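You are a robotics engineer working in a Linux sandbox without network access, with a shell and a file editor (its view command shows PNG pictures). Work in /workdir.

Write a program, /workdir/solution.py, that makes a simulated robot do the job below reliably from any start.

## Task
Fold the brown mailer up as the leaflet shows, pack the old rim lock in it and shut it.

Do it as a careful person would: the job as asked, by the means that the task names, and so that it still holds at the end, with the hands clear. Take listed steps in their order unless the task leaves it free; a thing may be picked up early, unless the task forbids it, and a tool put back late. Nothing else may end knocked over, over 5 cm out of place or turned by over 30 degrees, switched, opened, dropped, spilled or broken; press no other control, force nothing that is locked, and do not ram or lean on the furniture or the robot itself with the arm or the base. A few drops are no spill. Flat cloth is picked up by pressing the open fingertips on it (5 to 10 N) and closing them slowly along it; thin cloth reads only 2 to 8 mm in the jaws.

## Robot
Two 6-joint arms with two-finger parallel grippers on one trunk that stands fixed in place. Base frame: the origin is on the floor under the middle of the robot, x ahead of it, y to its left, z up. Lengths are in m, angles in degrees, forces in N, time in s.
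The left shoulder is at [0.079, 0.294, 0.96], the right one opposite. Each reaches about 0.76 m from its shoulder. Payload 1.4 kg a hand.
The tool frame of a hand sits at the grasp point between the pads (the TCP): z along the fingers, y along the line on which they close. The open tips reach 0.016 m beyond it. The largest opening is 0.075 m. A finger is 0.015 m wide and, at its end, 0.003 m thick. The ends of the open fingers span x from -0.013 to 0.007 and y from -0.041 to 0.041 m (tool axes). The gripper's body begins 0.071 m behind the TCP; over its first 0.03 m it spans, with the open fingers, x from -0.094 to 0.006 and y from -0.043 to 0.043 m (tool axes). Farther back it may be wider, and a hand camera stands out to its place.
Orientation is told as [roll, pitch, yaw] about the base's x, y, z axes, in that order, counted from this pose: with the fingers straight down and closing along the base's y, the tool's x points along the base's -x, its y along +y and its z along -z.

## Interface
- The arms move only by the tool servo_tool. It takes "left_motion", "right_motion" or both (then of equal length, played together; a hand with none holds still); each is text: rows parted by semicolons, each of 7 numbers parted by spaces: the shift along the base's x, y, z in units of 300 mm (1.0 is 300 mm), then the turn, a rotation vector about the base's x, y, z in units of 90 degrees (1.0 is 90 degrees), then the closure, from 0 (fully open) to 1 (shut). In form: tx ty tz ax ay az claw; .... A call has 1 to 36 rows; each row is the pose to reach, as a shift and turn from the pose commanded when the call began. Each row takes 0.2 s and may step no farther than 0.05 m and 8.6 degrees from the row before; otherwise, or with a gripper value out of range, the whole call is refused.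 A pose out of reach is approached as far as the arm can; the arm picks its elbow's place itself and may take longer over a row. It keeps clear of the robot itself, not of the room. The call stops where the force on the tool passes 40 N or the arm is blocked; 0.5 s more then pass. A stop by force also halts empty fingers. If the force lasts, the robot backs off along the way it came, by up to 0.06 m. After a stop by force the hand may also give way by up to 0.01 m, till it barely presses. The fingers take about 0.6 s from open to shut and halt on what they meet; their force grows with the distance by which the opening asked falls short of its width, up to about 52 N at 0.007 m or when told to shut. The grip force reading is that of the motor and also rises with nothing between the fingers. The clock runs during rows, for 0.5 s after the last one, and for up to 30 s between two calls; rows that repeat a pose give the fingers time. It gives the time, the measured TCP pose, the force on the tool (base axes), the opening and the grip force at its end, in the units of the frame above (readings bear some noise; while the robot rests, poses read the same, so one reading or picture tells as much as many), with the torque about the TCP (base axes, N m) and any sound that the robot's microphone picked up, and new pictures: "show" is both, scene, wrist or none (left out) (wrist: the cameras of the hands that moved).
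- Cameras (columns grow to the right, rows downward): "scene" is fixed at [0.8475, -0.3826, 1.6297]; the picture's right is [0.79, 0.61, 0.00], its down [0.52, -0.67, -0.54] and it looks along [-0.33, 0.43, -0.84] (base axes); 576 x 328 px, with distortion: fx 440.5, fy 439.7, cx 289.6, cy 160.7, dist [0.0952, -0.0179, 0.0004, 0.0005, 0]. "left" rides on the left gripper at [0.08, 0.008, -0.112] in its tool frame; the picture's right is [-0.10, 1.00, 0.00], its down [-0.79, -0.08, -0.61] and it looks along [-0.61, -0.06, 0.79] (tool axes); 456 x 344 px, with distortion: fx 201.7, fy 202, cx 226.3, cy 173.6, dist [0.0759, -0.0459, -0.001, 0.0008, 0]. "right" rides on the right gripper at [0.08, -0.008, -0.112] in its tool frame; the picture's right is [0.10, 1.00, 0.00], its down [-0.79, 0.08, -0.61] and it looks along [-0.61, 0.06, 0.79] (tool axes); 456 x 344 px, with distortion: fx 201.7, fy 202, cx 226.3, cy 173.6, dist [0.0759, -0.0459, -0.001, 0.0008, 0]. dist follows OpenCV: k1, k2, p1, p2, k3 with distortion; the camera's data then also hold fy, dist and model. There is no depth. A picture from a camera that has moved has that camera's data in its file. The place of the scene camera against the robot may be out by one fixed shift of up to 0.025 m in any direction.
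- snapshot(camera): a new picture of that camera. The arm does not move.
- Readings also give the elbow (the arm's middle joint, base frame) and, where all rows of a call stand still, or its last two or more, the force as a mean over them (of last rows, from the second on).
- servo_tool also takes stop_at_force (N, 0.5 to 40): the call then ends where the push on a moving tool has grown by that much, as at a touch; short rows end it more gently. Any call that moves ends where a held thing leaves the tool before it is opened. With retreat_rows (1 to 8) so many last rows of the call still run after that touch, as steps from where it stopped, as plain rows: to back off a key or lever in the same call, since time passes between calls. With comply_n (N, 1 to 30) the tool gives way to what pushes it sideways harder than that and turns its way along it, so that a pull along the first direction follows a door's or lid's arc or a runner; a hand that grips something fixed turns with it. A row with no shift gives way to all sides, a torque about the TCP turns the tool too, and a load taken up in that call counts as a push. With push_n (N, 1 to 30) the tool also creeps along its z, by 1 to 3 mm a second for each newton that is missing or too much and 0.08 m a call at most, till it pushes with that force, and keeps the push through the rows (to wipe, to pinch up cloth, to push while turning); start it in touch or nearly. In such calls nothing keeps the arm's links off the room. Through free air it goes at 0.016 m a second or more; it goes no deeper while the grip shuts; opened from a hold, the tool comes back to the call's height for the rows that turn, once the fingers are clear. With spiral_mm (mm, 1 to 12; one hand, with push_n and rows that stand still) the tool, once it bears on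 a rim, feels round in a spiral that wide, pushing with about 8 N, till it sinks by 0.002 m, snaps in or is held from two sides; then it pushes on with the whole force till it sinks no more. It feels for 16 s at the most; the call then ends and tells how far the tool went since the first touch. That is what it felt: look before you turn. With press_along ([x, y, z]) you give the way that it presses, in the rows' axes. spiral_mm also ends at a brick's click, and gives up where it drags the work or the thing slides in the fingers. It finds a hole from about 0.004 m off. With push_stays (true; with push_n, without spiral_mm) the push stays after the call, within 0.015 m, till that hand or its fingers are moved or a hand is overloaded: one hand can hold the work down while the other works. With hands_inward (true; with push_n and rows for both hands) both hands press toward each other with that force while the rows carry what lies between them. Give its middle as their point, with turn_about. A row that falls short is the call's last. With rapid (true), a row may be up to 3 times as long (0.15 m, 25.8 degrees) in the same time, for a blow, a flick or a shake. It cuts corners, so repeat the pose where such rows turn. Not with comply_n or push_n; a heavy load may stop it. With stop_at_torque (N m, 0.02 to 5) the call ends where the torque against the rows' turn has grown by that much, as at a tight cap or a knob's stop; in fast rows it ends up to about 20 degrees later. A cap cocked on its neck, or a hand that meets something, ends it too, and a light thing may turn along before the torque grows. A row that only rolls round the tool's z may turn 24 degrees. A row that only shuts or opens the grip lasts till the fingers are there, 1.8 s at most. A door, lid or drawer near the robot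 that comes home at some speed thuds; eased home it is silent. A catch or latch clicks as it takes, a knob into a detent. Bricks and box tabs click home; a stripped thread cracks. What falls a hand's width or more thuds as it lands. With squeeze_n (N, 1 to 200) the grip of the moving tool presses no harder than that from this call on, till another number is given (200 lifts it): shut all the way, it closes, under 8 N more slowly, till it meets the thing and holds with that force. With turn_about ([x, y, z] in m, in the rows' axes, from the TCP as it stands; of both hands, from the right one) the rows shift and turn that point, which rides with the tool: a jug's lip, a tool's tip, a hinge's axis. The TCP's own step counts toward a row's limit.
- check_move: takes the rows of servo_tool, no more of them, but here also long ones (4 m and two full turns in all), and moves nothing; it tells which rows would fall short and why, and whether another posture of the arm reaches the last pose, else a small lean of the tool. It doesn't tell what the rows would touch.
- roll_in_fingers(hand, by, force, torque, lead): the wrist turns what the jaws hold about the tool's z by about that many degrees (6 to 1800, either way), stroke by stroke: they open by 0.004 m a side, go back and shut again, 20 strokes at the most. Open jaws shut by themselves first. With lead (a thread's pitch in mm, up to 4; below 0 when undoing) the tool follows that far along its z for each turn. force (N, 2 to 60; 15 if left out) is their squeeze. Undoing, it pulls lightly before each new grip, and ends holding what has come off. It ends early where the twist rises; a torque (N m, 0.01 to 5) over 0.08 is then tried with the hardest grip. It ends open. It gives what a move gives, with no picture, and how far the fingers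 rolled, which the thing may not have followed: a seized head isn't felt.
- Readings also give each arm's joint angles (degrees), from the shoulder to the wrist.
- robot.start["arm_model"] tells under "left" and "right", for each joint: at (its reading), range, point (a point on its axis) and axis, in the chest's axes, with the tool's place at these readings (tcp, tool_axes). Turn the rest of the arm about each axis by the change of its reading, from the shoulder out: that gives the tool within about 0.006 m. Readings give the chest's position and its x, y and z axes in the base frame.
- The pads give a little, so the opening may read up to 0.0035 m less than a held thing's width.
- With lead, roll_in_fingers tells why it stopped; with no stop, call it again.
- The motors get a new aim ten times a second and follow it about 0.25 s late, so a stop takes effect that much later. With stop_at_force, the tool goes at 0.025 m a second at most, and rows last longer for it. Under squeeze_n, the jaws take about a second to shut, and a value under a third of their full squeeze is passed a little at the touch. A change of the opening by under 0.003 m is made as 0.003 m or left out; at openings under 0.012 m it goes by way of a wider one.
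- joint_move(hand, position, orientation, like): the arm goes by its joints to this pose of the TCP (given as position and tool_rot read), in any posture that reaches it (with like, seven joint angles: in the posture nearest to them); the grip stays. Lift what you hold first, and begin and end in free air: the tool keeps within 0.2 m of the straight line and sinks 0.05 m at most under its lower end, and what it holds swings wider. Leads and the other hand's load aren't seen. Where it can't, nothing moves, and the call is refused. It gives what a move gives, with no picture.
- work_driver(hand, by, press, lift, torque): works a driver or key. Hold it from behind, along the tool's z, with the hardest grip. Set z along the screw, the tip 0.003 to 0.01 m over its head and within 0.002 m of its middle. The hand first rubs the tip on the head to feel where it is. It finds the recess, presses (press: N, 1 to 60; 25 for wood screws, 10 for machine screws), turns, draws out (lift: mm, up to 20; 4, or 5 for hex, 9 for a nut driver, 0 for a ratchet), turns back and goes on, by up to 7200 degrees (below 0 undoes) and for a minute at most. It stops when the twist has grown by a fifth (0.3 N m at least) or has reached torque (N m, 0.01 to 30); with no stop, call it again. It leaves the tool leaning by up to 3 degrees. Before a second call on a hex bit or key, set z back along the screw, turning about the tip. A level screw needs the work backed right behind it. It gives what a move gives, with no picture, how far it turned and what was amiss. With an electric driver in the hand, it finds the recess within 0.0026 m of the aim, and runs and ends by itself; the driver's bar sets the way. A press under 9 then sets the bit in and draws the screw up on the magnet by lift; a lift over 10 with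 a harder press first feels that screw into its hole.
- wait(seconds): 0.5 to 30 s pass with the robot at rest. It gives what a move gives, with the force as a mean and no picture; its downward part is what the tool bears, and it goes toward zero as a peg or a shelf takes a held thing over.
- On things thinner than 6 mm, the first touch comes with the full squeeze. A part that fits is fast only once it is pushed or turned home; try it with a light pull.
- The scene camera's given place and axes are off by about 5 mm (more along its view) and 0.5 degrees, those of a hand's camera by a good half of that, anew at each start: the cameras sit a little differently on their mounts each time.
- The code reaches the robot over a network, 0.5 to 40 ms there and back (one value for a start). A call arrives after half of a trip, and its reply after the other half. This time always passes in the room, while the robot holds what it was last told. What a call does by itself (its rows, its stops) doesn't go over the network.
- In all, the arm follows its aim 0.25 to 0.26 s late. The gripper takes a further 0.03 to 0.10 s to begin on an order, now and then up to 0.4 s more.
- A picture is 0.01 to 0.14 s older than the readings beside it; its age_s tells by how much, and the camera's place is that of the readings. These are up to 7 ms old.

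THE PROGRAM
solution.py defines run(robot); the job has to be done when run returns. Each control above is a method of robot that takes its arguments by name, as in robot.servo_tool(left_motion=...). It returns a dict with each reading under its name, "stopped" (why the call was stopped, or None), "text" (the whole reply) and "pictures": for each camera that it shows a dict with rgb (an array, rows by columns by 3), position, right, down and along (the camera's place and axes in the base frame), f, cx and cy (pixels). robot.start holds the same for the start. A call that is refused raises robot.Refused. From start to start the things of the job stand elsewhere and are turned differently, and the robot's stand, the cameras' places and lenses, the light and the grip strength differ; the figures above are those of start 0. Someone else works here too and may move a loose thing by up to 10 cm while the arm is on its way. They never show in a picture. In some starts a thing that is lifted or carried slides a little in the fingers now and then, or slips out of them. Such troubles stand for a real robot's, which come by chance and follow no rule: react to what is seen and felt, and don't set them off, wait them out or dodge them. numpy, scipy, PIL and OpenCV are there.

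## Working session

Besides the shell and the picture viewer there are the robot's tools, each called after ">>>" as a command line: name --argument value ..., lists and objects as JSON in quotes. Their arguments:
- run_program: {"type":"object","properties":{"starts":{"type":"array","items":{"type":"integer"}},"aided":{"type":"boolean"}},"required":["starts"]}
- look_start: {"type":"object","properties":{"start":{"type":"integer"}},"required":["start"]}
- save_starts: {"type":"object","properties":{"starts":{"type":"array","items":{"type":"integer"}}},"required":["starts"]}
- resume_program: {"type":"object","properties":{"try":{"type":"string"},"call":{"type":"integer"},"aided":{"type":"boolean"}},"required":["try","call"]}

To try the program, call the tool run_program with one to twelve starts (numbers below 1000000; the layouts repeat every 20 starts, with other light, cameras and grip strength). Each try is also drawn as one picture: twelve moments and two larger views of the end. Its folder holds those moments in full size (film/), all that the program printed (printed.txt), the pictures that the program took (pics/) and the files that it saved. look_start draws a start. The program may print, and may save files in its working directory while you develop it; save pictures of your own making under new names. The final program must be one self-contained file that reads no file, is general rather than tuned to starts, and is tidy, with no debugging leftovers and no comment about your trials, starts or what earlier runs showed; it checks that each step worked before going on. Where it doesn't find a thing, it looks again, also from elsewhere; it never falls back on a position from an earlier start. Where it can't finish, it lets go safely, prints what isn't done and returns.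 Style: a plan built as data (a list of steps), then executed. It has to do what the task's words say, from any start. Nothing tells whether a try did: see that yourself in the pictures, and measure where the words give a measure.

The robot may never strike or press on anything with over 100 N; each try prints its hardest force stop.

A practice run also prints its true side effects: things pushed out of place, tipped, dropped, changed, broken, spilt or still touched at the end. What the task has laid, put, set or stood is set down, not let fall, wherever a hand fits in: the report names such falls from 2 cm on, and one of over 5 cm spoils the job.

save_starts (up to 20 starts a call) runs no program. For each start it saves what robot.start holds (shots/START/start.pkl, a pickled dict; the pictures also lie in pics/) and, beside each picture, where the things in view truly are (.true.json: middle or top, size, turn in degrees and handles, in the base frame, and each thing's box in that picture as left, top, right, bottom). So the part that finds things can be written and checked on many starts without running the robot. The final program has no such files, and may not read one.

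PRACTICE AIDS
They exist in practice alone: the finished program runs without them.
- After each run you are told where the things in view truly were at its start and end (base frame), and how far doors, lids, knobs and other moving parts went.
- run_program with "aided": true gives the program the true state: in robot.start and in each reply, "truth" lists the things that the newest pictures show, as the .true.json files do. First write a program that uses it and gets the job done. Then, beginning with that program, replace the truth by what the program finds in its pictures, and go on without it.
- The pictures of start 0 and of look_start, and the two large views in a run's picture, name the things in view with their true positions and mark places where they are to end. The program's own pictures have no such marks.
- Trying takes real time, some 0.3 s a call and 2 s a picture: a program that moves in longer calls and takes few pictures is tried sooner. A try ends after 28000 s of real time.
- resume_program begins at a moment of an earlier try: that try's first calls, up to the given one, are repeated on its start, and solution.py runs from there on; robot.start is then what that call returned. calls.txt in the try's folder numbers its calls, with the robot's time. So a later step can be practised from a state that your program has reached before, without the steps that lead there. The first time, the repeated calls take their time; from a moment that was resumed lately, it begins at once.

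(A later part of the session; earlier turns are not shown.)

```bash
cd /workdir; cat src/card.py src/plan.py
```

```text
# ---------------------------------------------------------------- the things, in mm: u along the mailer, v toward its lid

CARD = 2.9
FRONT, BACK, END = -49.5, 49.5, 88.2
HALVES = {'left': -1, 'right': 1}


def both(*half):
    return list(half) + [(-u, v) for u, v in half[::-1]]


def blank():
    """Each panel's parent, a point on its crease, the crease's direction, and its outline when flat."""
    panels = {
        'base': (None, (0, BACK), (-1, 0), both((END, FRONT), (END, BACK))),
        'front': ('base', (0, FRONT), (-1, 0), both((85, FRONT), (85, -97), (10, -97), (7, -90), (2, -87))),
        'back': ('base', (0, BACK), (1, 0), both((85, BACK), (85, 97.6))),
        'lid': ('back', (0, 97.6), (1, 0), both((77, 97.6), (77, 193.1))),
        'tuck': ('lid', (0, 193.1), (1, 0), both((73, 193.1), (73, 216), (70, 226), (63, 233), (53, 236))),
    }
    ear = [(85, 52.5), (127, 52.5), (131, 56), (131, 80), (106, 95), (85, 96.5)]
    for half, s in HALVES.items():
        for name, parent, u, corners in (
                ('front ear', 'front', 85, [(u, -v) for u, v in ear]),
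                ('back ear', 'back', 85, ear),
                ('outer', 'base', END, [(END, -50.5), (136.4, -50.5), (136.4, 50.5), (END, 50.5)]),
                ('top', half + ' outer', 136.4, [(136.4, -47), (143, -47), (143, 47), (136.4, 47)]),
                ('inner', half + ' top', 143, [(143, -46.5), (190, -44.5), (190, -9), (193, -8), (193, 8), (190, 9),
                                               (190, 44.5), (143, 46.5)]),
                ('wing', 'lid', 77, [(77, 100), (86, 101.5), (96, 110), (106, 124), (116, 142), (116, 173), (77, 187)])):
            panels[f'{half} {name}'] = (parent, (s * u, 0), (0, -s), [(s * a, b) for a, b in corners])
    return panels


LOCK_SIZE, LOCK_WEIGHT, LEAFLET_SIZE = (0.105, 0.056, 0.02), 4.0, (0.43, 0.2, 0.27, 65)
LOCK = {'bottom': (None, (0, 0), (1, 0), both((46.5, -27), (46.5, 27))),
        'side': ('bottom', (0, 27), (1, 0), both((46.5, 27), (46.5, 45))),
        'top': ('side', (0, 45), (1, 0), both((46.5, 45), (46.5, 99)))}
LEAFLET = {'face': (None, (0, -96), (1, 0), both((210, -96), (210, 201)))}


def rim(corners, step):
    """For points along an outline: the point, and 1 mm from it along the outline, outward and off the panel."""
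    corners = np.column_stack([corners, np.zeros(len(corners))])
    sense, points = np.sign(cv2.contourArea(corners[:, :2].astype(np.float32), oriented=True)), []
    for a, b in zip(corners, np.roll(corners, -1, 0)):
        count, along = round(math.dist(a, b) / step), unit(b - a)
        points += [a + (b - a) * (k + 0.5) / count + [(0, 0, 0), along, sense * np.cross(along, (0, 0, 1)), (0, 0, 1)]
                   for k in range(count)]
    return np.array(points)


def spread(corners, step):
    """Points over a panel and along its outline, about `step` apart."""
    corners = np.array(corners, np.float32)
    ranges = [np.arange(low + step / 2, high, step) for low, high in zip(corners.min(0), corners.max(0))]
    points = [p for p in itertools.product(*ranges) if cv2.pointPolygonTest(corners, p, False) > 0]
    for a, b in zip(corners, np.roll(corners, -1, 0)):
        points += list(np.linspace(a, b, 1 + int(math.dist(a, b) / step), endpoint=False))
    return np.column_stack([points, np.zeros(len(points))])


class Thing:
    """Flat panels joined by creases. Its state is x and y in mm, the yaw, and the angle of each crease."""

    def __init__(self, panels, **angles):
        self.panels, self.slot = panels, {name: k + 3 for k, name in enumerate(panels)}
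        self.state = np.array([0, 0, 0] + [angles.get(name, 0) for name in panels], float)
        self.rims, self.dots, self.faces = ([make(panel[3], step) for panel in panels.values()]
                                            for make, step in ((rim, 8), (spread, 30), (spread, 999)))

    def __getitem__(self, name):
        return self.state[self.slot[name]]

    def __setitem__(self, name, angle):
        self.state[self.slot[name]] = angle

    def bend(self, angles):
        for name, angle in angles.items():
            self[name] = angle

    @property
    def pose(self):
        return self.state[:3] / (1000, 1000, 1)

    @pose.setter
    def pose(self, pose):
        self.state[:3] = np.multiply(pose, (1000, 1000, 1))

    def parts(self, points, state):
        """Points given panel by panel on the flat, as they lie in the base frame in this state."""
        turns = turn([np.multiply((*panel[2], 0), angle) for panel, angle in zip(self.panels.values(), state[3:])])
        frames, parts = {None: (spin(2, state[2]), np.array([*state[:2], 1000 * TABLE + CARD / 2]))}, []
        for (name, (parent, point, _, _)), own, some in zip(self.panels.items(), turns, points):
            (m, shift), point = frames[parent], np.array([*point, 0.0])
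            m, shift = frames[name] = m @ own, shift + m @ (point - own @ point)
            parts.append((some @ m.T + shift) / 1000)
        return parts

    def shown(self):
        return self.parts(self.faces, self.state)

    def cloud(self):
        return np.concatenate(self.parts(self.dots, self.state))

    def own_cloud(self):
        return np.concatenate(self.parts(self.dots, np.r_[0, 0, 0, self.state[3:]]))

    def pairs(self, inset, every=1):
        """Points just inside and just outside of each edge, in the thing's own frame."""
        points = np.concatenate(self.parts(self.rims, np.r_[0, 0, 0, self.state[3:]]))[::every]
        return points[:, :1] + (points[:, 2:3] - points[:, :1]) * [[-inset], [inset]]


# ---------------------------------------------------------------- planning

AMPLE, ENOUGH = 25.0, 8.0
STEPS, LEG = (0.025, 0.025, 15.0), 0.06
NEIGHBOURS = [(1, 0, 0), (-1, 0, 0), (0, 1, 0), (0, -1, 0), (0, 0, 1), (0, 0, -1)]
LENS, SIGHT = np.array([0.08, 0, -0.112]), np.array([-0.34, 0, 0.94])
GAZES = np.array([hand(camera, lean, toward) for camera in range(0, 360, 30) for lean in (0, 15, 30, 45)
                  for toward in range(0, 360 if lean else 1, 30)])


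def footprint(*half):
    """Points on the table within an outline, of which one half is given in mm."""
    return spread(both(*half), 50) / 1000 + (0, 0, TABLE)


BASE = footprint((88, -49), (88, 49))
WHOLE = footprint((110, -97), (193, -45), (193, 45), (131, 80), (116, 173), (73, 236))
WALLED = footprint((131, -65), (193, -45), (193, 45), (131, 80))
TRAY = footprint((92, -55), (105, 90))


class Option:
    """One way for a hand to do its part: waypoints in the frame of a thing, and how much less it is liked.

    A hand that holds the mailer `keeps` some creases at these angles."""

    def __init__(self, ways, cost=0.0, **keeps):
        self.ways, self.cost, self.keeps = ways, cost, keeps
        picks = np.unique(np.linspace(0, len(ways) - 1, 9).round().astype(int))
        hardest = [way.but(push=way.push + way.insist * unit(way.push)) for way in ways if way.stay]
        self.keys, self.below = [ways[k] for k in picks] + hardest, [way for way in ways if way.at[2] < 0]

    def mirror(self, x=1, y=1):
        return Option([way.mirror(x, y) for way in self.ways], self.cost)


class Grasp:
    """The options of each hand that takes part in sliding the mailer, and whether they can turn it.

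    The mailer `follows` this share of the hands' way along x, along y and in yaw."""

    def __init__(self, hands, cost, turns=True, follows=(1, 1, 1)):
        self.hands = {arm: tuple(options) for arm, options in hands.items()}
        self.cost, self.turns, self.follows = cost, turns, follows


def smoothed(route):
    """The poses of a route with its corners rounded."""
    route = np.array(route)
    route[:, 2] = np.unwrap(route[:, 2], period=360)
    for _ in range(3):
        route[1:-1] = (route[:-2] + 2 * route[1:-1] + route[2:]) / 4
    return route


def off_line(points, a, b):
    """How far points lie from the line of sight from a to b."""
    along = np.clip(((points - a) * (b - a)).sum(-1, keepdims=True) / ((b - a) ** 2).sum(-1, keepdims=True), 0, 1)
    return np.linalg.norm(points - a - along * (b - a), axis=-1)


def spare(arm, ways, poses, card):
    """Room in mm between an arm at these waypoints, with what it may hold, and the mailer at each of the poses."""
    at = (limbs(arm, *stack(ways)) - (poses * (1, 1, 0))[:, None, None]) @ spin(2, poses[:, 2])[:, None]
    gaps = cKDTree(card).query(at, distance_upper_bound=0.1)[0] - np.maximum(RADII, 0.055)
    return np.minimum(1000 * gaps.min((1, 2)), AMPLE)


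def bettered(best, *columns):
    """Row by row the better of two tables, whose first column is the score."""
    rows = np.column_stack(np.broadcast_arrays(*columns))
    return np.where(rows[:, :1] > best[:, :1], rows, best)


class Planner:
    """Finds where the mailer must lie, and which hand does what, for a step to be within reach."""

    def __init__(self, edge, blocks):
        self.edge, self.blocks = edge, blocks

    def inside(self, points):
        """How far points lie from the table's edge, in mm."""
        return 1000 * (points[..., :2] @ self.edge[:2] - self.edge[2])

    def toll(self, poses, shape):
        """How much it is disliked that the mailer lies near other things, under the robot or over the table's edge."""
        points, over = placed(shape, poses), -self.inside(placed(BASE, poses)).min(-1)
        gaps = [1000 * block.distance(points).min(-1) for block in self.blocks] + [1000 * points[..., 0].min(-1) - 100]
        toll = np.maximum(15 - np.array(gaps), 0).sum(0) / 2 + np.maximum(over + 5, 0) / 10
        return toll + np.maximum(over - 40, 0) + np.maximum(45 - self.inside(points.mean(1)), 0)

    def grid(self, pose):
        """Poses all over the reachable table, with `pose` among them, and its index."""
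        lines = [at + step * np.arange(math.ceil((low - at) / step), math.ceil((high - at) / step))
                 for at, step, low, high in zip(pose, STEPS, np.minimum(pose, (0.22, -0.25, pose[2] - 180)),
                                                np.maximum(pose + 1e-6, (0.6, 0.46, pose[2] + 179)))]
        index = tuple(np.abs(line - at).argmin() for line, at in zip(lines, pose))
        return np.stack(np.meshgrid(*lines, indexing='ij'), -1), index

    def trips(self, pose, shape, grasps, most=180):
        """The poses that the mailer can be slid to, what that costs, and a function that gives a trip's first leg."""
        grid, start = self.grid(pose)
        poses = grid.reshape(-1, 3)
        tolls = self.toll(poses, shape)
        near = np.flatnonzero((tolls < 10 + tolls.reshape(grid.shape[:3])[start]) & (np.abs(poses[:, 2] - pose[2]) <= most))
        best = functools.cache(lambda arm, options: self.holds(arm, options, poses[near]).max(0))
        margins = np.array([np.min([best(*pair) for pair in grasp.hands.items()], 0) for grasp in grasps])
        toll = np.full((len(grasps), len(poses)), np.inf, np.float32)
        toll[:, near] = np.where(margins > 0, 0.5 + np.maximum(15 - margins, 0) / 5 + tolls[near] / 2, np.inf)
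        toll = toll.reshape(-1, *grid.shape[:3])
        change, turning = np.array([(6 + grasp.cost, 0 if grasp.turns else np.inf) for grasp in grasps],
                                   np.float32).T[..., None, None, None]
        change = np.where(np.isfinite(toll), change, np.inf)
        cost, loose = np.full_like(toll, np.inf), np.full(grid.shape[:3], np.inf, np.float32)
        loose[start] = 0
        for _ in range(80):
            wide = np.pad(cost, ((0, 0), (1, 1), (1, 1), (0, 0)), constant_values=np.inf)
            before = np.minimum.reduce([wide[:, 2:, 1:-1], wide[:, :-2, 1:-1], wide[:, 1:-1, 2:], wide[:, 1:-1, :-2],
                                        np.roll(cost, 1, 3) + turning, np.roll(cost, -1, 3) + turning, loose + change])
            if np.array_equal(cost, before + toll):
                break
            cost = before + toll
            loose = np.minimum(loose, cost.min(0))

        def first_leg(index, goal):
            at = np.unravel_index(index, loose.shape)
            while True:
                k, route = cost[(slice(None), *at)].argmin(), [goal]
                while True:
                    steps = [(at[0] + i, at[1] + j, (at[2] + n) % loose.shape[2]) for i, j, n in NEIGHBOURS
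                             if 0 <= at[0] + i < loose.shape[0] and 0 <= at[1] + j < loose.shape[1]
                             and (grasps[k].turns or not n)]
                    step = min(steps, key=lambda entry: cost[k][entry])
                    if loose[at] + change[k][at] <= cost[k][step]:
                        break
                    at = step
                    route.insert(0, grid[at])
                if at == start:
                    return self.along(grasps[k], smoothed([pose, *(route[1:] or route)]))
                goal = grid[at]

        return poses, cost.min(0).ravel(), first_leg

    def along(self, grasp, route):
        """The options of a grasp that take the mailer farthest along a route, the hands' route, and where it gets to."""
        route[:, 2] = route[:, 2] if grasp.turns else route[0, 2]
        route = np.array([np.interp(np.arange(0, len(route) - 0.9, 0.5), range(len(route)), line) for line in route.T]).T
        led = route[0] + (route - route[0]) / grasp.follows
        tips = [options[0].ways[-1].point for options in grasp.hands.values()]
        slip = 1000 * np.linalg.norm(placed(tips, led) - placed(tips, route), axis=-1).max(-1)
        holds = [[(option, margins) for option, margins in zip(options, self.holds(arm, options, led))]
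                 for arm, options in grasp.hands.items()]
        ranked = []
        for options, margins in (zip(*choice) for choice in itertools.product(*holds)):
            least = np.where(slip < 36, np.min(margins, 0), -99)
            if len(options) > 1 and least[0] > -5:
                ends = (stack(option.ways[::3], led) for option in options)
                least = np.minimum(least, arms_apart(*ends).min(-1))
            least = np.minimum.accumulate(np.minimum(least, AMPLE))
            ranked.append((5 * (least > 0).sum() + least.mean() - sum(option.cost for option in options), options, least))
        _, options, least = max(ranked, key=lambda entry: entry[0])
        last = max((least > -3).sum() - 1, 1)
        return dict(zip(grasp.hands, options)), led[last:0:-2][::-1], route[last]

    def margins(self, arm, options, poses):
        near = np.hypot(poses[:, 0] - 0.06, poses[:, 1] - 0.3 * SIDE[arm]) < 0.8
        margins = np.full((len(options), len(poses)), -99.0)
        if near.any():
            margins[:, near] = [np.minimum(room(arm, option.keys + option.below, poses[near], self.blocks),
                                           self.off_edge(option.below, poses[near])) for option in options]
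        return margins

    def off_edge(self, ways, poses):
        """Room in mm between the table's edge and fingers that reach below the table top."""
        if not ways:
            return np.inf
        at = placed(balls(HULL[:2], *stack(ways)).reshape(-1, 3), poses)
        out = -self.inside(at)
        return (np.hypot(np.maximum(out, 0), 1000 * np.maximum(at[..., 2] - TABLE, 0)) - np.tile((15, 20), len(ways))).min(-1)

    def holds(self, arm, options, poses):
        """Like `margins`, but fingers that press down must also be over the table."""
        ends = [option.ways[-1] for option in options]
        over = self.inside(placed([way.point for way in ends], poses)).T
        return np.minimum(self.margins(arm, options, poses), over - [[way.gap / 2 if way.push[2] else -99] for way in ends])

    def rank(self, work, hold, poses):
        """For each pose the best (score, margin, working arm, its option, the other arm's option if it holds)."""
        best = np.full((len(poses), 5), -999.0)
        clear = np.array([[apart(stack(a.keys), stack(b.ways[-1:])).min() + 5 for b in hold] or [AMPLE] for a in work])
        cost = np.add.outer([a.cost for a in work], [b.cost for b in hold] or [0])
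        for side, arm in enumerate(SIDE):
            one = self.margins(arm, work, poses)
            two = self.holds(OTHER[arm], hold, poses) if hold else [AMPLE]
            for i, j in itertools.product(range(len(work)), range(len(two))):
                least = np.minimum(np.minimum(one[i], two[j]), min(clear[i, j], AMPLE))
                some = np.flatnonzero((least - cost[i, j] > best[:, 0]) & (least > -5))
                least = least[some]
                if hold and len(some):
                    ends = stack(work[i].keys[::2], poses[some]), stack(hold[j].ways[-1:], poses[some])
                    least = np.minimum(least, arms_apart(*ends[::SIDE[arm]]).min(-1) + 5)
                best[some] = bettered(best[some], least - cost[i, j], least, side, i, j)
        return best

    def rank_transfer(self, takes, source, puts, poses, card):
        """Like `rank`, for one hand that takes a thing at `source` and puts it down, held alike, in the mailer."""
        best = np.full((len(poses), 5), -999.0)
        for (side, arm), (j, take) in itertools.product(enumerate(SIDE), enumerate(takes)):
            reach = min(room(arm, take.ways, source, self.blocks)[0], AMPLE)
            if reach > -5:
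                clear = np.minimum(spare(arm, [way.on(source) for way in take.ways[::2]], poses, card), reach)
                for i in (j, j ^ 1):
                    least = np.minimum(room(arm, puts[i].ways, poses, self.blocks), clear)
                    best = bettered(best, least - take.cost, least, side, i, j)
        return best

    def rank_drag(self, options, source, goal, poses, card):
        """Like `rank`, for one hand that drags a thing from `source` to `goal`, clear of the mailer."""
        best, ends = np.full((len(poses), 5), -999.0), np.array([source, source + LEG * unit(goal - source)])
        reach = np.array([self.margins(arm, options, ends).min(-1) for arm in SIDE])
        for side, i in np.argwhere(reach >= min(reach.max() - 3, AMPLE)):
            ways = [options[i].ways[2].on(pose) for pose in np.linspace(source, goal, 3)]
            least = spare(list(SIDE)[side], ways, poses, card) + min(reach[side, i] + 10, 0) * 99
            best = bettered(best, least - options[i].cost, least, side, i, 0)
        return best

    def aside(self, grasps, source, poses, card):
        """The arm, the grasp and the pose with which a thing is put well away from where it lies and from the mailer."""
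        spots, best = poses * (1, 1, 0) + (0, 0, TABLE), (0, None, None, None)
        gaps = [block.distance(spots) for block in self.blocks] + [self.inside(spots) / 1000, poses[:, 0] - 0.2]
        gaps += [cKDTree(card).query(spots)[0], np.linalg.norm((poses - source)[:, :2], axis=1)]
        for arm in SIDE if len(poses) else ():
            reach = np.minimum(self.margins(arm, grasps, poses), self.margins(arm, grasps, source[None]))
            score = np.where(reach > 0, 1000 * np.min(gaps, 0) - 90 + np.minimum(reach, AMPLE), 0)
            k, index = np.unravel_index(score.argmax(), score.shape)
            best = max(best, (score.max(), arm, grasps[k], poses[index]), key=lambda entry: entry[0])
        return best[1:]

    def clearance(self, arm, q, other, card):
        """Room in mm round an arm with joint angles q, given the other hand's pose and points on the mailer."""
        tcp, axes = forward(arm, q)[:2]
        at, radii = np.concatenate([limbs(arm, tcp, axes), balls(JAWS, tcp, axes)], -2), np.append(RADII, JAWS[:, 3])
        gaps = [block.distance(at) for block in self.blocks]
        gaps += [np.where(self.inside(at) > -60, at[..., 2] - TABLE, 1), card.query(at, distance_upper_bound=0.2)[0] - 0.005]
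        return np.minimum.reduce([1000 * (np.min(gaps, 0) - radii).min(-1), 3 * margin(arm, tcp, axes) + 6,
                                  arms_apart(*((tcp, axes), other)[::SIDE[arm]]) - 25])

    def route(self, arm, a, b, other, card):
        """Joint angles along a free way from a to b, and the least room on it."""
        card, random, t = cKDTree(card), np.random.default_rng(0), np.linspace(0, 1, 25)[:, None]
        shapes = np.stack([3 * t * (1 - t) ** 2, 3 * t * t * (1 - t)])
        allowance = np.maximum(35 - self.clearance(arm, np.array([a, b]), other, card), 0) * np.hstack([1 - t, t]) ** 6
        bends, best = np.zeros((1, 2, 1, 6)), (-np.inf,)
        for scatter in (30, 30, 20, 12, 6, 0):
            paths = a + (b - a) * t + (bends * shapes).sum(1)
            least = np.minimum(self.clearance(arm, paths, other, card) + allowance.sum(1), 30).min(-1)
            score = least - np.abs(np.diff(paths, axis=1)).sum((1, 2)) / 40
            k = score.argmax()
            best = max(best, (score[k], least[k], paths[k], bends[k]), key=lambda entry: entry[0])
            if best[1] >= 30 and not best[3].any():
                break
            bends = best[3] + random.normal(0, scatter, (120, 2, 1, 6))
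        touch = arms_apart(*(forward(arm, best[2][6:])[:2], other)[::SIDE[arm]]).min()
        return best[2], min(best[1], 3 * touch + 12)

    def perches(self, arm, target, others, card, scene):
        """Joint angles with which the hand's camera sees a point, and how well each keeps out of the way."""
        axes, far = np.repeat(GAZES, 3, 0), np.tile([[0.31], [0.38], [0.45]], (len(GAZES), 1))
        tcp = target - far * (axes @ SIGHT) - axes @ LENS
        some = (margin(arm, tcp, axes) > 12) & ((axes @ SIGHT)[:, 2] < -0.55)
        tcp, axes, tall, card = tcp[some], axes[some], card[card[:, 2] > target[2] + 0.04], cKDTree(card)
        q, lens = inverse(arm, tcp, axes)[0], (tcp + axes @ LENS)[:, None]
        least = np.min([self.clearance(arm, q, other, card) for other in zip(*others)], 0)
        sight = off_line(limbs(OTHER[arm], others[0][0], others[1][0]), lens, target).min(-1, initial=0.15)
        shade = off_line(limbs(arm, tcp, axes), scene, target).min(-1, initial=0.17)
        screen = off_line(tall, lens, target).min(-1, initial=0.05) * (target[2] == TABLE)
        score = 3 * np.minimum(least - 35, 0) + 200 * (sight + shade + 4 * screen) - np.maximum(q[:, 0] - 45, 0) / 2
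        return q[least > 5], score[least > 5]
```

View /workdir/runs/086_start33/pics/252_scene.png

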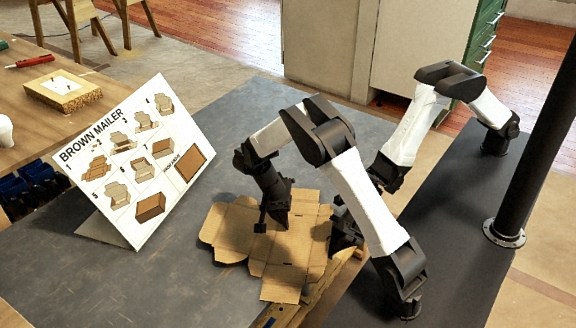

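```bash
cd /workdir; cat src/moves.py
```

```text
# ---------------------------------------------------------------- the hands' moves, in the mailer's frame

FLIPS = (1, -1)
SET = 6.0
SWEEPS = [(180, 45, 1, 15), (160, 45, 1, 0), (200, 45, 1, 30), (180, 45, -1, 30), (135, 45, 1, -15)]
SWEPT = (0, 35, 65, 95, 115, 132)


def lifted(way, by=70):
    return way.slack().by(0, 0, by)


def lift_edge(u, hinge, radius, angles, axes, moment=190, depth=10, insist=0):
    """The flat of the fingers carries the free edge of a panel up, as it turns about a crease along u."""
    return [Way((u, hinge - radius * c + depth, radius * s - 5 - 1.3 * depth), axes, np.array([0, s, c]) * moment / radius,
                insist=insist) for c, s in zip(*cs(angles))]


def push_round(u, hinge, radius, angles, axes, moment=190, height=1.5, insist=0):
    """The fingertips push a panel round a crease along u."""
    return [Way((u, hinge - radius * c - 4 * s, height + radius * s - 4 * c), axes, np.array([0, s, c]) * moment / radius,
                insist=insist) for c, s in zip(*cs(angles))]


def eased(ways):
    """Back along these waypoints, just clear of the card as it springs after the fingers."""
    return [way.slack().by(*unit(way.push) * -8) for way in ways[::-1]]


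def pin(way, force, cost, **keeps):
    return Option([lifted(way, 90), lifted(way, 12), way, way.but(push=(0, 0, -force))], cost, **keeps)


def press(places, v, force, toward, leans, sways=(10, 30, -15)):
    """Ways to pin the card to the table with the fingertips, their flat lying along the creases."""
    return [pin(Way((u, v, 3), blade(toward, lean, flip, sway)), force, abs(sway - 10) / 20 + k, base=0)
            for u in places for k, lean in enumerate(leans) for flip in FLIPS for sway in sways]


def fingertip(u, v):
    """Ways to press on a flat thing with the shut fingers, so that it follows the hand over the table."""
    return [pin(Way((u, v, 3), hand(camera, sway, camera + 180)), 8, abs(sway - 15) / 10)
            for camera in range(0, 360, 45) for sway in (10, 25, 38, -15)]


def slides():
    """One hand only shifts the flat blank; it takes two, far apart, to turn it. It lags behind the fingers."""
    left, right, lid, middle = fingertip(-120, 0), fingertip(120, 0), fingertip(0, 160), fingertip(0, 0)
    pairs = (left, right), (lid, right), (left, lid), (lid, middle), (middle, lid)
    return ([Grasp({arm: options}, 2, False, (0.78, 0.78, 1)) for arm in SIDE for options in (middle, lid)]
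            + [Grasp(dict(zip(SIDE, pair)), 2 + k, True, (0.75, 0.75, 0.62)) for k, pair in enumerate(pairs)])


def pinch(places, force=0, lowest=15, v=FRONT - 5):
    """Ways to take the front wall between the fingers and to hold it upright, pressing down with a force."""
    options = []
    for u, flip, (sway, z) in itertools.product(places, FLIPS, ((10, 15), (30, 15), (-10, 15), (-20, 28), (42, 28))):
        z = max(z, lowest)
        breadth = (48 - z) * np.tan(np.radians([-max(sway, 0), 45 - sway])) + (-7, 5)
        if np.abs(u + flip * breadth).max() < 74:
            way = Way((u, v, z), blade(90, 0, flip, sway))
            wide, cost = way.but(gap=OPEN), abs(sway - 15) / 10 + (z - lowest) / 3
            options.append(Option([wide.by(0, 0, 90 - z), wide, way, way.but(push=(0, 0, -force))], cost, front=90))
    return options


def tows(lowest, v):
    return [Grasp({arm: [option]}, option.cost) for arm in SIDE for option in pinch((25, -25, 45, -45), 0, lowest, v)]


def front_grips(side, force=6):
    """Pinches that leave one side of the mailer free."""
    return pinch((-25 * side, -44 * side, -58 * side), force)


def tipped(way, side, angle=13):
    return way.slack().about((-END * side, 0, 0), (0, -angle * side, 0))


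def tipping_grips(side):
    options = front_grips(side, 10)
    for option in options:
        option.keys.append(tipped(option.ways[-1], side))
    return options


def from_below(places):
    """The ways in under the front wall, where it overhangs the table's edge."""
    for u, lean, flip, sway in itertools.product(places, (45, 32), FLIPS, (10, 25, -10, -25, 40)):
        axes, cost = blade(90, lean, flip, sway), abs(sway - 10) / 20 + (45 - lean) / 2
        above = Way((u, -111, 50), blade(90, 20, flip, sway))
        yield u, [above, above.by(0, 0, -68), Way((u, -90, -20), axes)], axes, cost


def break_back_crease(places):
    options = []
    for u, ways, axes, cost in from_below(places):
        up = lift_edge(u, BACK, 146.5, (10, 20, 31), axes) + lift_edge(u, BACK, 146.5, [44], axes, insist=3)
        options.append(Option(ways + up + eased(up[:3]) + [ways[0].by(0, 0, -35), ways[0]], cost))
    return options


def raise_front_wall(places):
    options = []
    for u, ways, axes, cost in from_below(places):
        over = push_round(u, FRONT, 37, (55, 75, 95, 115), axes, insist=7)
        ways += lift_edge(u, FRONT, 47.5, (10, 25), axes) + lift_edge(u, FRONT, 47.5, [42], axes, insist=5)
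        ways += over[:-1] + [over[-1].but(stay=3)] + eased(over[:-1])
        options.append(Option(ways + [Way((u, -95, 35), axes), Way((u, -100, 70), axes)], cost))
    return options


def back_wall(places):
    """The fingers first swing the lid up by its edge, then come in low behind it and push the wall far past square."""
    options = []
    for u, lean, flip, sway in itertools.product(places, (45, 30), FLIPS, (10, 30, -15)):
        axes = blade(90, lean, flip, sway)
        low, up = Way((u, -260, 13), axes), push_round(u, FRONT, 165, (78, 95, 112), axes)
        over = push_round(u, FRONT, 44, (65, 90, 112, 132, 150, 169), axes, insist=18)
        ways = [low.by(0, -5, 97), low, *lift_edge(u, FRONT, 185, (14, 30, 47, 62), axes), *up, *eased(up[:2])]
        ways += [low.by(0, 70, 110), low.by(0, 45, 0), low.by(0, 160, 3), *over[:-1], over[-1].but(stay=2 * SET)]
        ways += [*eased(over[2:5]), Way((u, -70, 60), axes), Way((u, -115, 110), axes), Way((u, -135, 210), axes)]
        options.append(Option(ways, (45 - lean) / 10 + abs(sway - 10) / 20).mirror(y=-1))
    return options


def sweep(axes, start, angles):
    """The shut fingers sweep a flap round an upright crease at the front right, far past square, so that it stays in."""
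    ways = [Way(start, axes).by(50, 0, 60), Way(start, axes)]
    for angle, c, s in zip(angles, *cs(angles)):
        ways.append(Way((85 + 32 * c, FRONT + 32 * s, 16), axes, np.array([-s, c, 0]) * 1.5 * (angle > -10)))
    return ways[:-1] + [ways[-1].but(insist=4, stay=SET), ways[-2].slack().by(25, -5, 45), ways[-2].slack().by(80, 0, 85)]


def front_ear(side):
    shapes = SWEEPS + [(180, 30, 1, 15), (160, 30, 1, 0), (135, 30, 1, -15), (200, 30, 1, 22)]
    return [Option(sweep(blade(*shape), (112, -90, 16), (-45, *SWEPT)), k / 4).mirror(side) for k, shape in enumerate(shapes)]


def back_sweeps():
    return [sweep(blade(*shape), (100, -108, 16), (-72, -40, *SWEPT)) for shape in SWEEPS + [(200, 45, -1, 15)]]


def back_ear(side):
    """The sweep bends the back wall outward, where its ears would prop the side walls, so it is pushed upright again."""
    options = []
    for k, ways in enumerate(back_sweeps()):
        behind, round_back = ways[1].but(at=(80, FRONT - 30, 16)), [way.slack() for way in ways[-4:2:-1]]
        against = behind.but(at=(78, FRONT - 5, 16), push=(0, 2.5, 0))
        options.append(Option(ways[:-2] + round_back + [behind, *[against] * 3, behind, ways[0]], k / 4).mirror(side, -1))
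    return options


def side_wall(side):
    """The fingers raise a side flap, roll its inner wall over, and squeeze the two walls together."""
    options = []
    for lean, sway in itertools.product((45, 30), (30, 20, 40)):
        def axes(now):
            return blade(90, now, 1, sway)
        ways = [Way((-15, -235, 80), axes(lean)), Way((-15, -215, 7), axes(lean)), Way((-15, -163, 7), axes(lean))]
        ways += lift_edge(0, -END, 102, (35, 50, 65), axes(lean), 110, 18)
        ways += push_round(0, -END, 86, (80, 92), axes(30), 110)
        for way, gap in zip(push_round(0, -END, 38, (120, 150, 180), axes(20), 110, 49.7), (0, 30, 52)):
            ways.append(way.but(gap=gap, finger=1))
        last = ways[-1]
        ways += [last.but(at=(0, -54, 36), axes=axes(10), push=(0, -2, -3)),
                 last.but(at=(0, -60, 20), axes=axes(0), push=(0, -2.5, -2))]
        ways.append(Way((0, -85, 24), axes(0)))
        options.append(Option([way.on((0, 0, 90)) for way in ways], (45 - lean) / 10 + abs(sway - 30) / 10).mirror(side))
        options[-1].keys.append(lifted(options[-1].ways[-1], 60))
    return options


def lock_grasp(flip, sway, floor=(0, 0, 0), gap=OPEN):
    """Down onto the lock from above, the fingers closing across its width."""
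    way = Way(floor, blade(90, 0, flip, sway), gap=gap).by(0, 0, 4)
    return Option([way.by(0, 0, 75), way.by(0, 0, 30), way], abs(sway - 15) / 10)


def loaded(way):
    return way.but(gap=0, push=(0, 0, LOCK_WEIGHT))


def lid_pinch(places, force=6):
    """Ways to take the lid between the fingers from above and to hold it upright."""
    options = []
    for u, flip, sway in itertools.product(places, FLIPS, (10, 30, -10)):
        way = Way((u, BACK, 126), blade(90, 0, flip, sway))
        wide = way.by(0, 22, 0).but(gap=OPEN)
        options.append(Option([wide.by(0, 26, 85), wide, way, way.but(push=(0, 0, -force))], abs(sway - 15) / 10, lid=0))
    return options


def wing(side):
    """Like the sweep of a back ear, higher up and held to its arc, so that the fingers do not slide into the crease."""
    return [Option([way.by(-8, 0, 90).but(push=3 * way.push, insist=way.insist or 3 * way.push.any()) for way in ways],
                   k / 4).mirror(side, -1) for k, ways in enumerate(back_sweeps())]


def on_lid(lid, tuck, along, out):
    """The point `along` the tuck flap from its crease (below 0: along the lid) and `out` from its middle plane."""
    (c, s), (fc, fs) = cs(lid), cs(lid + tuck * (along > 0))
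    return np.array([0, BACK - 95.5 * s - along * fs + out * fc, 49.5 + 95.5 * c + along * fc + out * fs])


def corner(sway):
    """How far a fingertip's corner reaches beyond its middle."""
    return 7.5 * abs(cs(sway)[1])


def kink_tuck():
    """The fingers take the tuck flap and turn it forward. Pressed down and leaning back, the lid keeps the tray from tipping."""
    options = []
    for flip, sway in itertools.product(FLIPS, (10, 25, -10, 40)):
        def at(lid, tuck, force=0):
            return Way(on_lid(lid, tuck, 18 + corner(sway), 0), blade(90, lid + tuck, flip, sway), (0, 0, -force))
        wide, last = at(0, 0).but(gap=OPEN), at(-16, 66).but(gap=36)
        options.append(Option([wide.by(0, 0, 50), wide, at(0, 0), at(-14, 5, 3), at(-28, 22, 6), at(-37, 52, 7), at(-35, 86, 8),
                               at(-33, 114, 8).but(insist=1, stay=3), at(-27, 92, 5), at(-16, 66), last,
                               last.by(*last.axes[:, 2] * -50)], abs(sway - 15) / 10))
    return options


def shut_lid():
    """One finger brings the lid forward and the other folds the tuck flap. Astride both, they lead it in behind the front wall."""
    options = []
    for flip, sway in itertools.product(FLIPS, (10, 25, -10, 40)):
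        def astride(lid, tuck, lean, inward=0.0, onward=0.0):
            point, (c, s), (fc, fs) = on_lid(lid, tuck, 33, 1.5), cs(lean), cs(tuck)
            push = inward * unit([0, BACK, 49.5] - point) + onward * unit(on_lid(lid + 1, tuck, 33, 1.5) - point)
            gap = (1.5 + 33 * fs - 1.5 * fc) / cs(lid - lean)[0]
            return Way(point - corner(sway) * np.array([0, s, -c]), blade(90, lean, flip, sway), push, gap, -flip, 4 * (tuck > 110))

        def behind(lid, lean, gap, force, depth=28):
            c, s = cs(lid)
            return Way(on_lid(lid, 0, -depth, 1.5), blade(90, lean, flip, sway), (0, -force * c, -force * s), gap, flip)
        over, last = astride(6, 61, -30, 0, 1.3).but(gap=39), behind(90, 0, 55, 0)
        first = over.slack().by(0, 68, 0)
        ways = [first.by(0, 0, 50), first.but(insist=1), over.by(0, 30, 0), over, astride(7, 78, -27, 2, 1.5).but(gap=39),
                astride(8, 92, -24, 3, 1.6).but(gap=39), astride(10, 106, -20, 3.6, 1.7).but(gap=39),
                astride(14, 116, -16, 3.4, 1.9), astride(26, 116, -4, 2.4, 2.6),
                astride(38, 116, 8, 1.5, 3.4), astride(50, 116, 20, 0.9, 3.9), astride(60, 116, 30, 0.5, 3.9),
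                astride(70, 116, 40, 0.3, 3.1), behind(72, 5, 48, 3), behind(82, 0, 55, 4), behind(90, 0, 55, 6),
                last.by(0, 0, 25), last.by(0, 0, 80)]
        options.append(Option(ways, abs(sway - 15) / 10))
        options[-1].keys += ways[-6:-2]
    return options
```

```bash
cd /workdir; sed -n 1,300p src/job.py
```

```text
# ---------------------------------------------------------------- the job

FRICTION, SHUT = 0.4, 72
POLE = Block((0, 0, 0), 0.07, 0.07, 1.0)
HOME = {arm: Way((270, 380 * side, 260), DOWN, gap=OPEN) for arm, side in SIDE.items()}
FINELY, CLOSE, NEARBY, ANYWHERE = 0.0025, (0.015, 0.015, 12), (0.12, 0.12, 85), ((0.5, 0.05, 0), (0.33, 0.55, 85))


def moved(before, now, degrees):
    return math.dist(before[:2], now[:2]) > 0.03 or abs(wrap(before[2] - now[2])) > degrees


class Step:
    """A line of the plan. Steps of one stage may come in any order.

    One hand does one of the `work` options while the other does one of the `hold` options. `leaves` gives the
    angles at which creases should then rest; the step is done once the first of them is seen to reach `least`."""

    def __init__(self, stage, name, play=None, shape=None, work=(), hold=(), least=0, leaves=None):
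        self.stage, self.name, self.play, self.shape, self.work, self.hold = stage, name, play, shape, work, hold
        self.least, self.leaves = least, leaves or {}

    def is_done(self, job):
        return job.mailer[next(iter(self.leaves))] >= self.least and not job.repeat.get(self)

    def rank(self, job, poses):
        return job.planner().rank(self.work, self.hold, poses)


class Survey(Step):
    """The step that finds everything."""

    def is_done(self, job):
        return job.surveyed


class Clear(Step):
    """The step that makes room to work."""

    def is_done(self, job):
        return not job.crowded


class Fetch(Step):
    """The step that drags the lock to where a hand can take it."""

    def is_done(self, job):
        return job.packed or job.lock_reach(job.lock.pose[None])[0] >= ENOUGH

    def rank(self, job, poses):
        return job.planner(lock=False).rank_drag(self.work, job.lock.pose, job.lock_goal(), poses, job.mailer.own_cloud())


class Pack(Step):
    """The step that takes the lock with one of the `hold` options and sets it down with one of the `work` options."""

    def is_done(self, job):
        return job.packed

    def rank(self, job, poses):
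        return job.planner(lock=False).rank_transfer(self.hold, job.lock.pose, self.work, poses, job.mailer.own_cloud())


class Kink(Step):
    """The step that folds the tuck flap where the lid can then be shut with one of the `hold` options, and leaves the lid open."""

    def is_done(self, job):
        return job.mailer['lid'] >= SHUT or job.mailer['lid'] <= 13 and super().is_done(job)

    def rank(self, job, poses):
        best = job.planner().rank(self.work, (), poses)
        best[:, :2] = np.minimum(best[:, :2], job.planner().rank(self.hold, (), poses)[:, :2])
        return best


class Job:
    def __init__(self, robot):
        self.robot, self.arms = robot, Arms(robot)
        self.eyes = Eyes(self.arms)
        self.mailer, self.lock, self.leaflet = Thing(blank()), Thing(LOCK, side=90, top=90), Thing(LEAFLET, face=63)
        self.edge, self.surveyed, self.crowded, self.packed = np.array([1.0, 0, 0]), False, None, False
        self.frame, self.sprung, self.repeat, self.busy = {}, {}, {}, set()

    def planner(self, lock=True):
        blocks = [POLE, Block(self.leaflet.pose, *LEAFLET_SIZE), Block(self.lock.pose, *LOCK_SIZE)]
        return Planner(self.edge, blocks if lock and not self.packed else blocks[:2])

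    # looking

    def survey(self):
        """Finds everything, then looks at the flat blank from several sides to learn how the arms are out of true."""
        views = [self.eyes.view(camera) for camera in CAMERAS]
        self.mailer.pose = search(views, 'brown', self.mailer, (0.42, 0.1, 0), (0.26, 0.42, 175), 0.025)[0]
        self.eyes.fit(views, self.mailer, self.doubt(30), rough=views)
        if max(cover(views, 'brown', self.mailer), default=0) < 0.8:
            raise Trouble('the mailer is not in sight')
        self.map_table(views)
        earlier = {arm: [self.arms.aim[arm].joints(arm)] for arm in SIDE}
        for _ in range(4):
            for arm in SIDE:
                self.perch(arm, unlike=earlier[arm])
                earlier[arm].append(self.arms.aim[arm].joints(arm))
            views += self.look(learn=True)
        for view in views:
            view.stand = view.corrected(self.eyes.errors[CAMERAS.index(view.camera)])
        self.map_table(views[3:])
        self.surveyed = True

    def map_table(self, views):
        self.edge = table_edge(views, self.mailer.pose)
        along = np.degrees(np.arctan2(self.edge[1], self.edge[0])) - 90
        self.leaflet.pose = search(views, 'white', self.leaflet, (*self.mailer.pose[:2] + 0.35 * self.edge[:2], along),
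                                   (0.35, 0.35, 45), 0.025, lambda poses: self.planner().inside(poses) > 300,
                                   self.mailer.shown())[0]
        self.spot_lock(views, *ANYWHERE)

    def screens(self):
        """The faces that may hide the lock."""
        return self.leaflet.shown() + self.mailer.shown()[1:]

    def spot_lock(self, views, centre, spans):
        """Looks for the lock's dark iron, then for its sharp edges. In doubt it lies as it lay."""
        def on_table(poses):
            return (np.abs(self.planner().inside(poses) - 300) < 290) & (poses[:, 0] > 0.2)
        lock, before, screens = self.lock, self.lock.pose, self.screens()
        rough, score = search(views, 'iron', lock, centre, spans, 0.012, on_table, screens)
        lock.pose, sharpness = search(views, 'bright', lock, (*rough[:2], centre[2]), (0.045, 0.045, 85), FINELY, None, screens)
        if math.dist(before[:2], rough[:2]) < 0.06:
            pose, usual = search(views, 'bright', lock, before, CLOSE, FINELY, None, screens)
            lock.pose = pose if usual > sharpness - 0.05 else lock.pose
        if score > 0.18 and max(cover(views, 'iron', lock, screens), default=0) > 0.3:
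            return True
        lock.pose = before
        return False

    def find_lock(self):
        """Looks for the lock where it was, then all over the table and from other places."""
        for spot in (None, self.lock.pose[:2], self.mailer.pose[:2], (0.55, -0.15), (0.55, 0.15), (0.45, 0.4)):
            cameras = CAMERAS
            if spot is not None:
                cameras = 'scene', 'left' if spot[1] > 0 else 'right'
                self.perch(cameras[1], np.array([*spot, TABLE]))
            views = [self.eyes.view(camera) for camera in cameras]
            if self.spot_lock(views, self.lock.pose, NEARBY) or self.spot_lock(views, *ANYWHERE):
                return
        raise Trouble('the lock is not in sight')

    def doubt(self, shift=10):
        """How far each part of the mailer's state may be off. Creases that are set flat or square count as sure."""
        return np.r_[shift, shift, shift / 2.5, np.where(np.abs((self.mailer.state[3:] + 45) % 90 - 45) < 0.01, 0.001, 5)]

    def middle(self):
        return self.mailer.cloud().mean(0)

    def look(self, watch=(), cameras=CAMERAS, learn=False, spans=(0.12, 0.12, 45)):
        """Brings the mailer's pose, and the angles of the creases to watch, up to date."""
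        views, mailer = [self.eyes.view(camera) for camera in cameras], self.mailer
        maps = [(view, view.evidence(self.edge, self.leaflet, self.middle())) for view in views]
        usual, tries = mailer.state.copy(), []
        for pose in (mailer.pose, search(views, 'brown', mailer, mailer.pose, spans, 0.02)[0]):
            mailer.state = usual.copy()
            mailer.pose = pose
            self.eyes.fit(views, mailer, self.doubt(), rough=views if learn else ())
            for name in [*watch] * 2:
                scan(maps, mailer, [name], range(0, 30, 3) if name == 'base' else range(-60, 125, 6))
                if name == 'base' and mailer['back'] < 45:
                    scan(maps, mailer, ['base', 'back'], range(9, 30, 3))
            tries.append((agreement(maps, mailer) - 1500 * len(tries), mailer.state, [view.play for view in views]))
        _, mailer.state, plays = max(tries, key=lambda entry: entry[0])
        for view, play in zip(views, plays):
            view.play = play
        self.eyes.fit(views, mailer, self.doubt(), rough=views if learn else (), learn=learn)
        if np.median(cover(views, 'brown', mailer) or [1]) < 0.65:
            mailer.state = usual
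            raise Trouble('the mailer is not where it was')
        return views

    # moving

    def route(self, arm, end, laden=False):
        """Waypoints through free air to this one, round whatever is in the way, and the least room along them."""
        other, card = self.arms.aim[OTHER[arm]], self.mailer.cloud()
        if laden:
            card = (card + lattice((-35, 35), (-35, 35), (0, 0), count=2)[::2, None]).reshape(-1, 3)
        planner = self.planner(lock=not laden)
        path, least = planner.route(arm, self.arms.aim[arm].joints(arm), end.joints(arm), (other.tcp, other.axes), card)
        return [end.holding(*forward(arm, q)[:2]) for q in path[2:-1:2]] + [end], least

    def travel(self, arm, end, laden=False, first=True):
        """Takes a hand to a waypoint. If the way is tight, the other hand goes home first, unless it holds on."""
        ways, least = self.route(arm, end, laden)
        if least < 5 and first and OTHER[arm] not in self.busy:
            with contextlib.suppress(Trouble):
                self.travel(OTHER[arm], HOME[OTHER[arm]], first=False)
            ways, least = self.route(arm, end, laden)
        if least < -8:
            raise Trouble(f'no free way for the {arm} hand')
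        self.arms.go({arm: ways}, step=45, swing=8, laden=laden)
        self.arms.settle(arm)

    def perch(self, arm, target=None, avoid=(), unlike=()):
        """Takes a hand out of the way, to where its camera sees the mailer or another target."""
        others, target = stack([self.arms.aim[OTHER[arm]], *avoid]), self.middle() if target is None else target
        scene = np.array(self.robot.start['pictures']['scene']['position'])
        q, score = self.planner().perches(arm, target, others, self.mailer.cloud(), scene)
        if len(unlike):
            score += np.linalg.norm((q[:, None] - unlike) * (1, 1, 1, 1, 1.5, 0.7), axis=-1).min(1) / 2
        else:
            score -= np.abs(q - self.arms.aim[arm].joints(arm)).max(1) / 6
        self.travel(arm, HOME[arm].holding(*forward(arm, q[score.argmax()])[:2]) if len(q) else HOME[arm])

    def make_way(self, arm, ways):
        """Sends the other hand elsewhere if this one would come near it."""
        other = self.arms.aim[OTHER[arm]]
        if not self.busy and arms_apart(*(stack(ways), (other.tcp, other.axes))[::SIDE[arm]]).min() < 55:
            self.perch(OTHER[arm], avoid=ways[::max(len(ways) // 5, 1)] + ways[-1:])

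    def approach(self, arm, way):
        """Goes to a waypoint near the mailer, and takes the mailer's pose from there as this hand's frame."""
        before = self.mailer.pose
        self.travel(arm, way.on(before))
        self.look()
        self.frame[arm] = self.mailer.pose
        if moved(before, self.mailer.pose, 12):
            raise Trouble('the mailer has moved')

    def do(self, paths, **options):
        """Runs through waypoints given in each hand's frame. Tells the miss at the last one that insists."""
        return self.arms.track({arm: [way.on(self.frame[arm]) for way in ([ways] if isinstance(ways, Way) else ways)]
                                for arm, ways in paths.items()}, **options)

    def take(self, arm, option, then=()):
        """Presses on the mailer or pinches a wall of it."""
        above, near, at, firm = option.ways
        self.make_way(arm, [way.on(self.mailer.pose) for way in option.ways] + list(then))
        self.approach(arm, above)
        self.do({arm: near}, step=20)
        if near.gap > at.gap:
            self.do({arm: at.but(gap=near.gap)}, step=10)
            if not 0.8 < self.arms.grip(arm, 0, 40) < 7:
                raise Trouble('the fingers missed the card')
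        self.do({arm: [at, firm]}, step=8)
        self.busy.add(arm)
        self.sprung = {name: self.mailer[name] for name in option.keeps}
        self.mailer.bend(option.keeps)

    def release(self, options):
        """Lets go of what these options hold, and takes the hands away."""
        self.arms.go({arm: self.arms.where(arm) for arm in options})
        for arm, option in options.items():
            if option.ways[1].gap:
                self.arms.grip(arm, option.ways[1].gap)
        self.do({arm: option.ways[1::-1] for arm, option in options.items()})
        self.mailer.bend(self.sprung)
        self.sprung, self.busy = {}, set()
        for arm in options:
            self.perch(arm)

    def drag(self, ways, route, load=0.0):
        """Takes each hand's waypoint along a route of poses, pushing on against the table's friction."""
        paths = {}
        for arm, way in ways.items():
            path, drag = [way.on(pose) for pose in (self.frame[arm], *route)], FRICTION * (load - way.push[2])
            pushes = [way.push + drag * unit(b.at - a.at) for a, b in zip(path, path[1:])]
            paths[arm] = [each.but(push=push) for each, push in zip(path, pushes + pushes[-1:])]
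            self.frame[arm] = route[-1]
        self.arms.go(paths, step=15 if drag else 25, lead=0.07)
        for arm in paths if drag else ():
            self.arms.track({arm: [paths[arm][-1].but(insist=3)]}, within=4, lead=0.08)

    def carry(self, options, route, end):
        """Slides the mailer along a route; empty and held by a wall, it is lifted a little."""
        ways = {arm: option.ways[-1] for arm, option in options.items()}
        for arm, option in options.items():
            self.take(arm, option, [ways[arm].on(pose) for pose in route] + [option.ways[0].on(route[-1])])
        self.drag({arm: way.by(0, 0, 0 if way.push.any() or self.packed else 4) for arm, way in ways.items()},
                  route, LOCK_WEIGHT * self.packed)
        self.mailer.pose = end
        self.release(options)
        self.look(['base'] if 8 < self.mailer['back'] < 45 else [])

    def let_go(self):
        """Sets down what is carried, opens the hands and draws them clear."""
        self.mailer.bend(self.sprung)
        self.sprung, self.busy = {}, set()
        for arm in SIDE:
            self.arms.relax(arm)
            way, width = self.arms.aim[arm], self.arms.width(arm)
            with contextlib.suppress(Trouble):
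                if width - way.gap > 40:
                    way = way.but(at=(*way.at[:2], 6))
                    self.arms.go({arm: way}, step=10, stop_at_force=12)
            with contextlib.suppress(Trouble):
                if way.at[2] < 200:
                    self.arms.go({arm: self.arms.where(arm)})
                    self.arms.grip(arm, min(width + 25 * (width > 0.8), OPEN))
                    back = self.arms.aim[arm].by(*way.axes[:, 2] * -30)
                    self.arms.go({arm: [back, back.by(0, 0, 60)]}, step=15)
```

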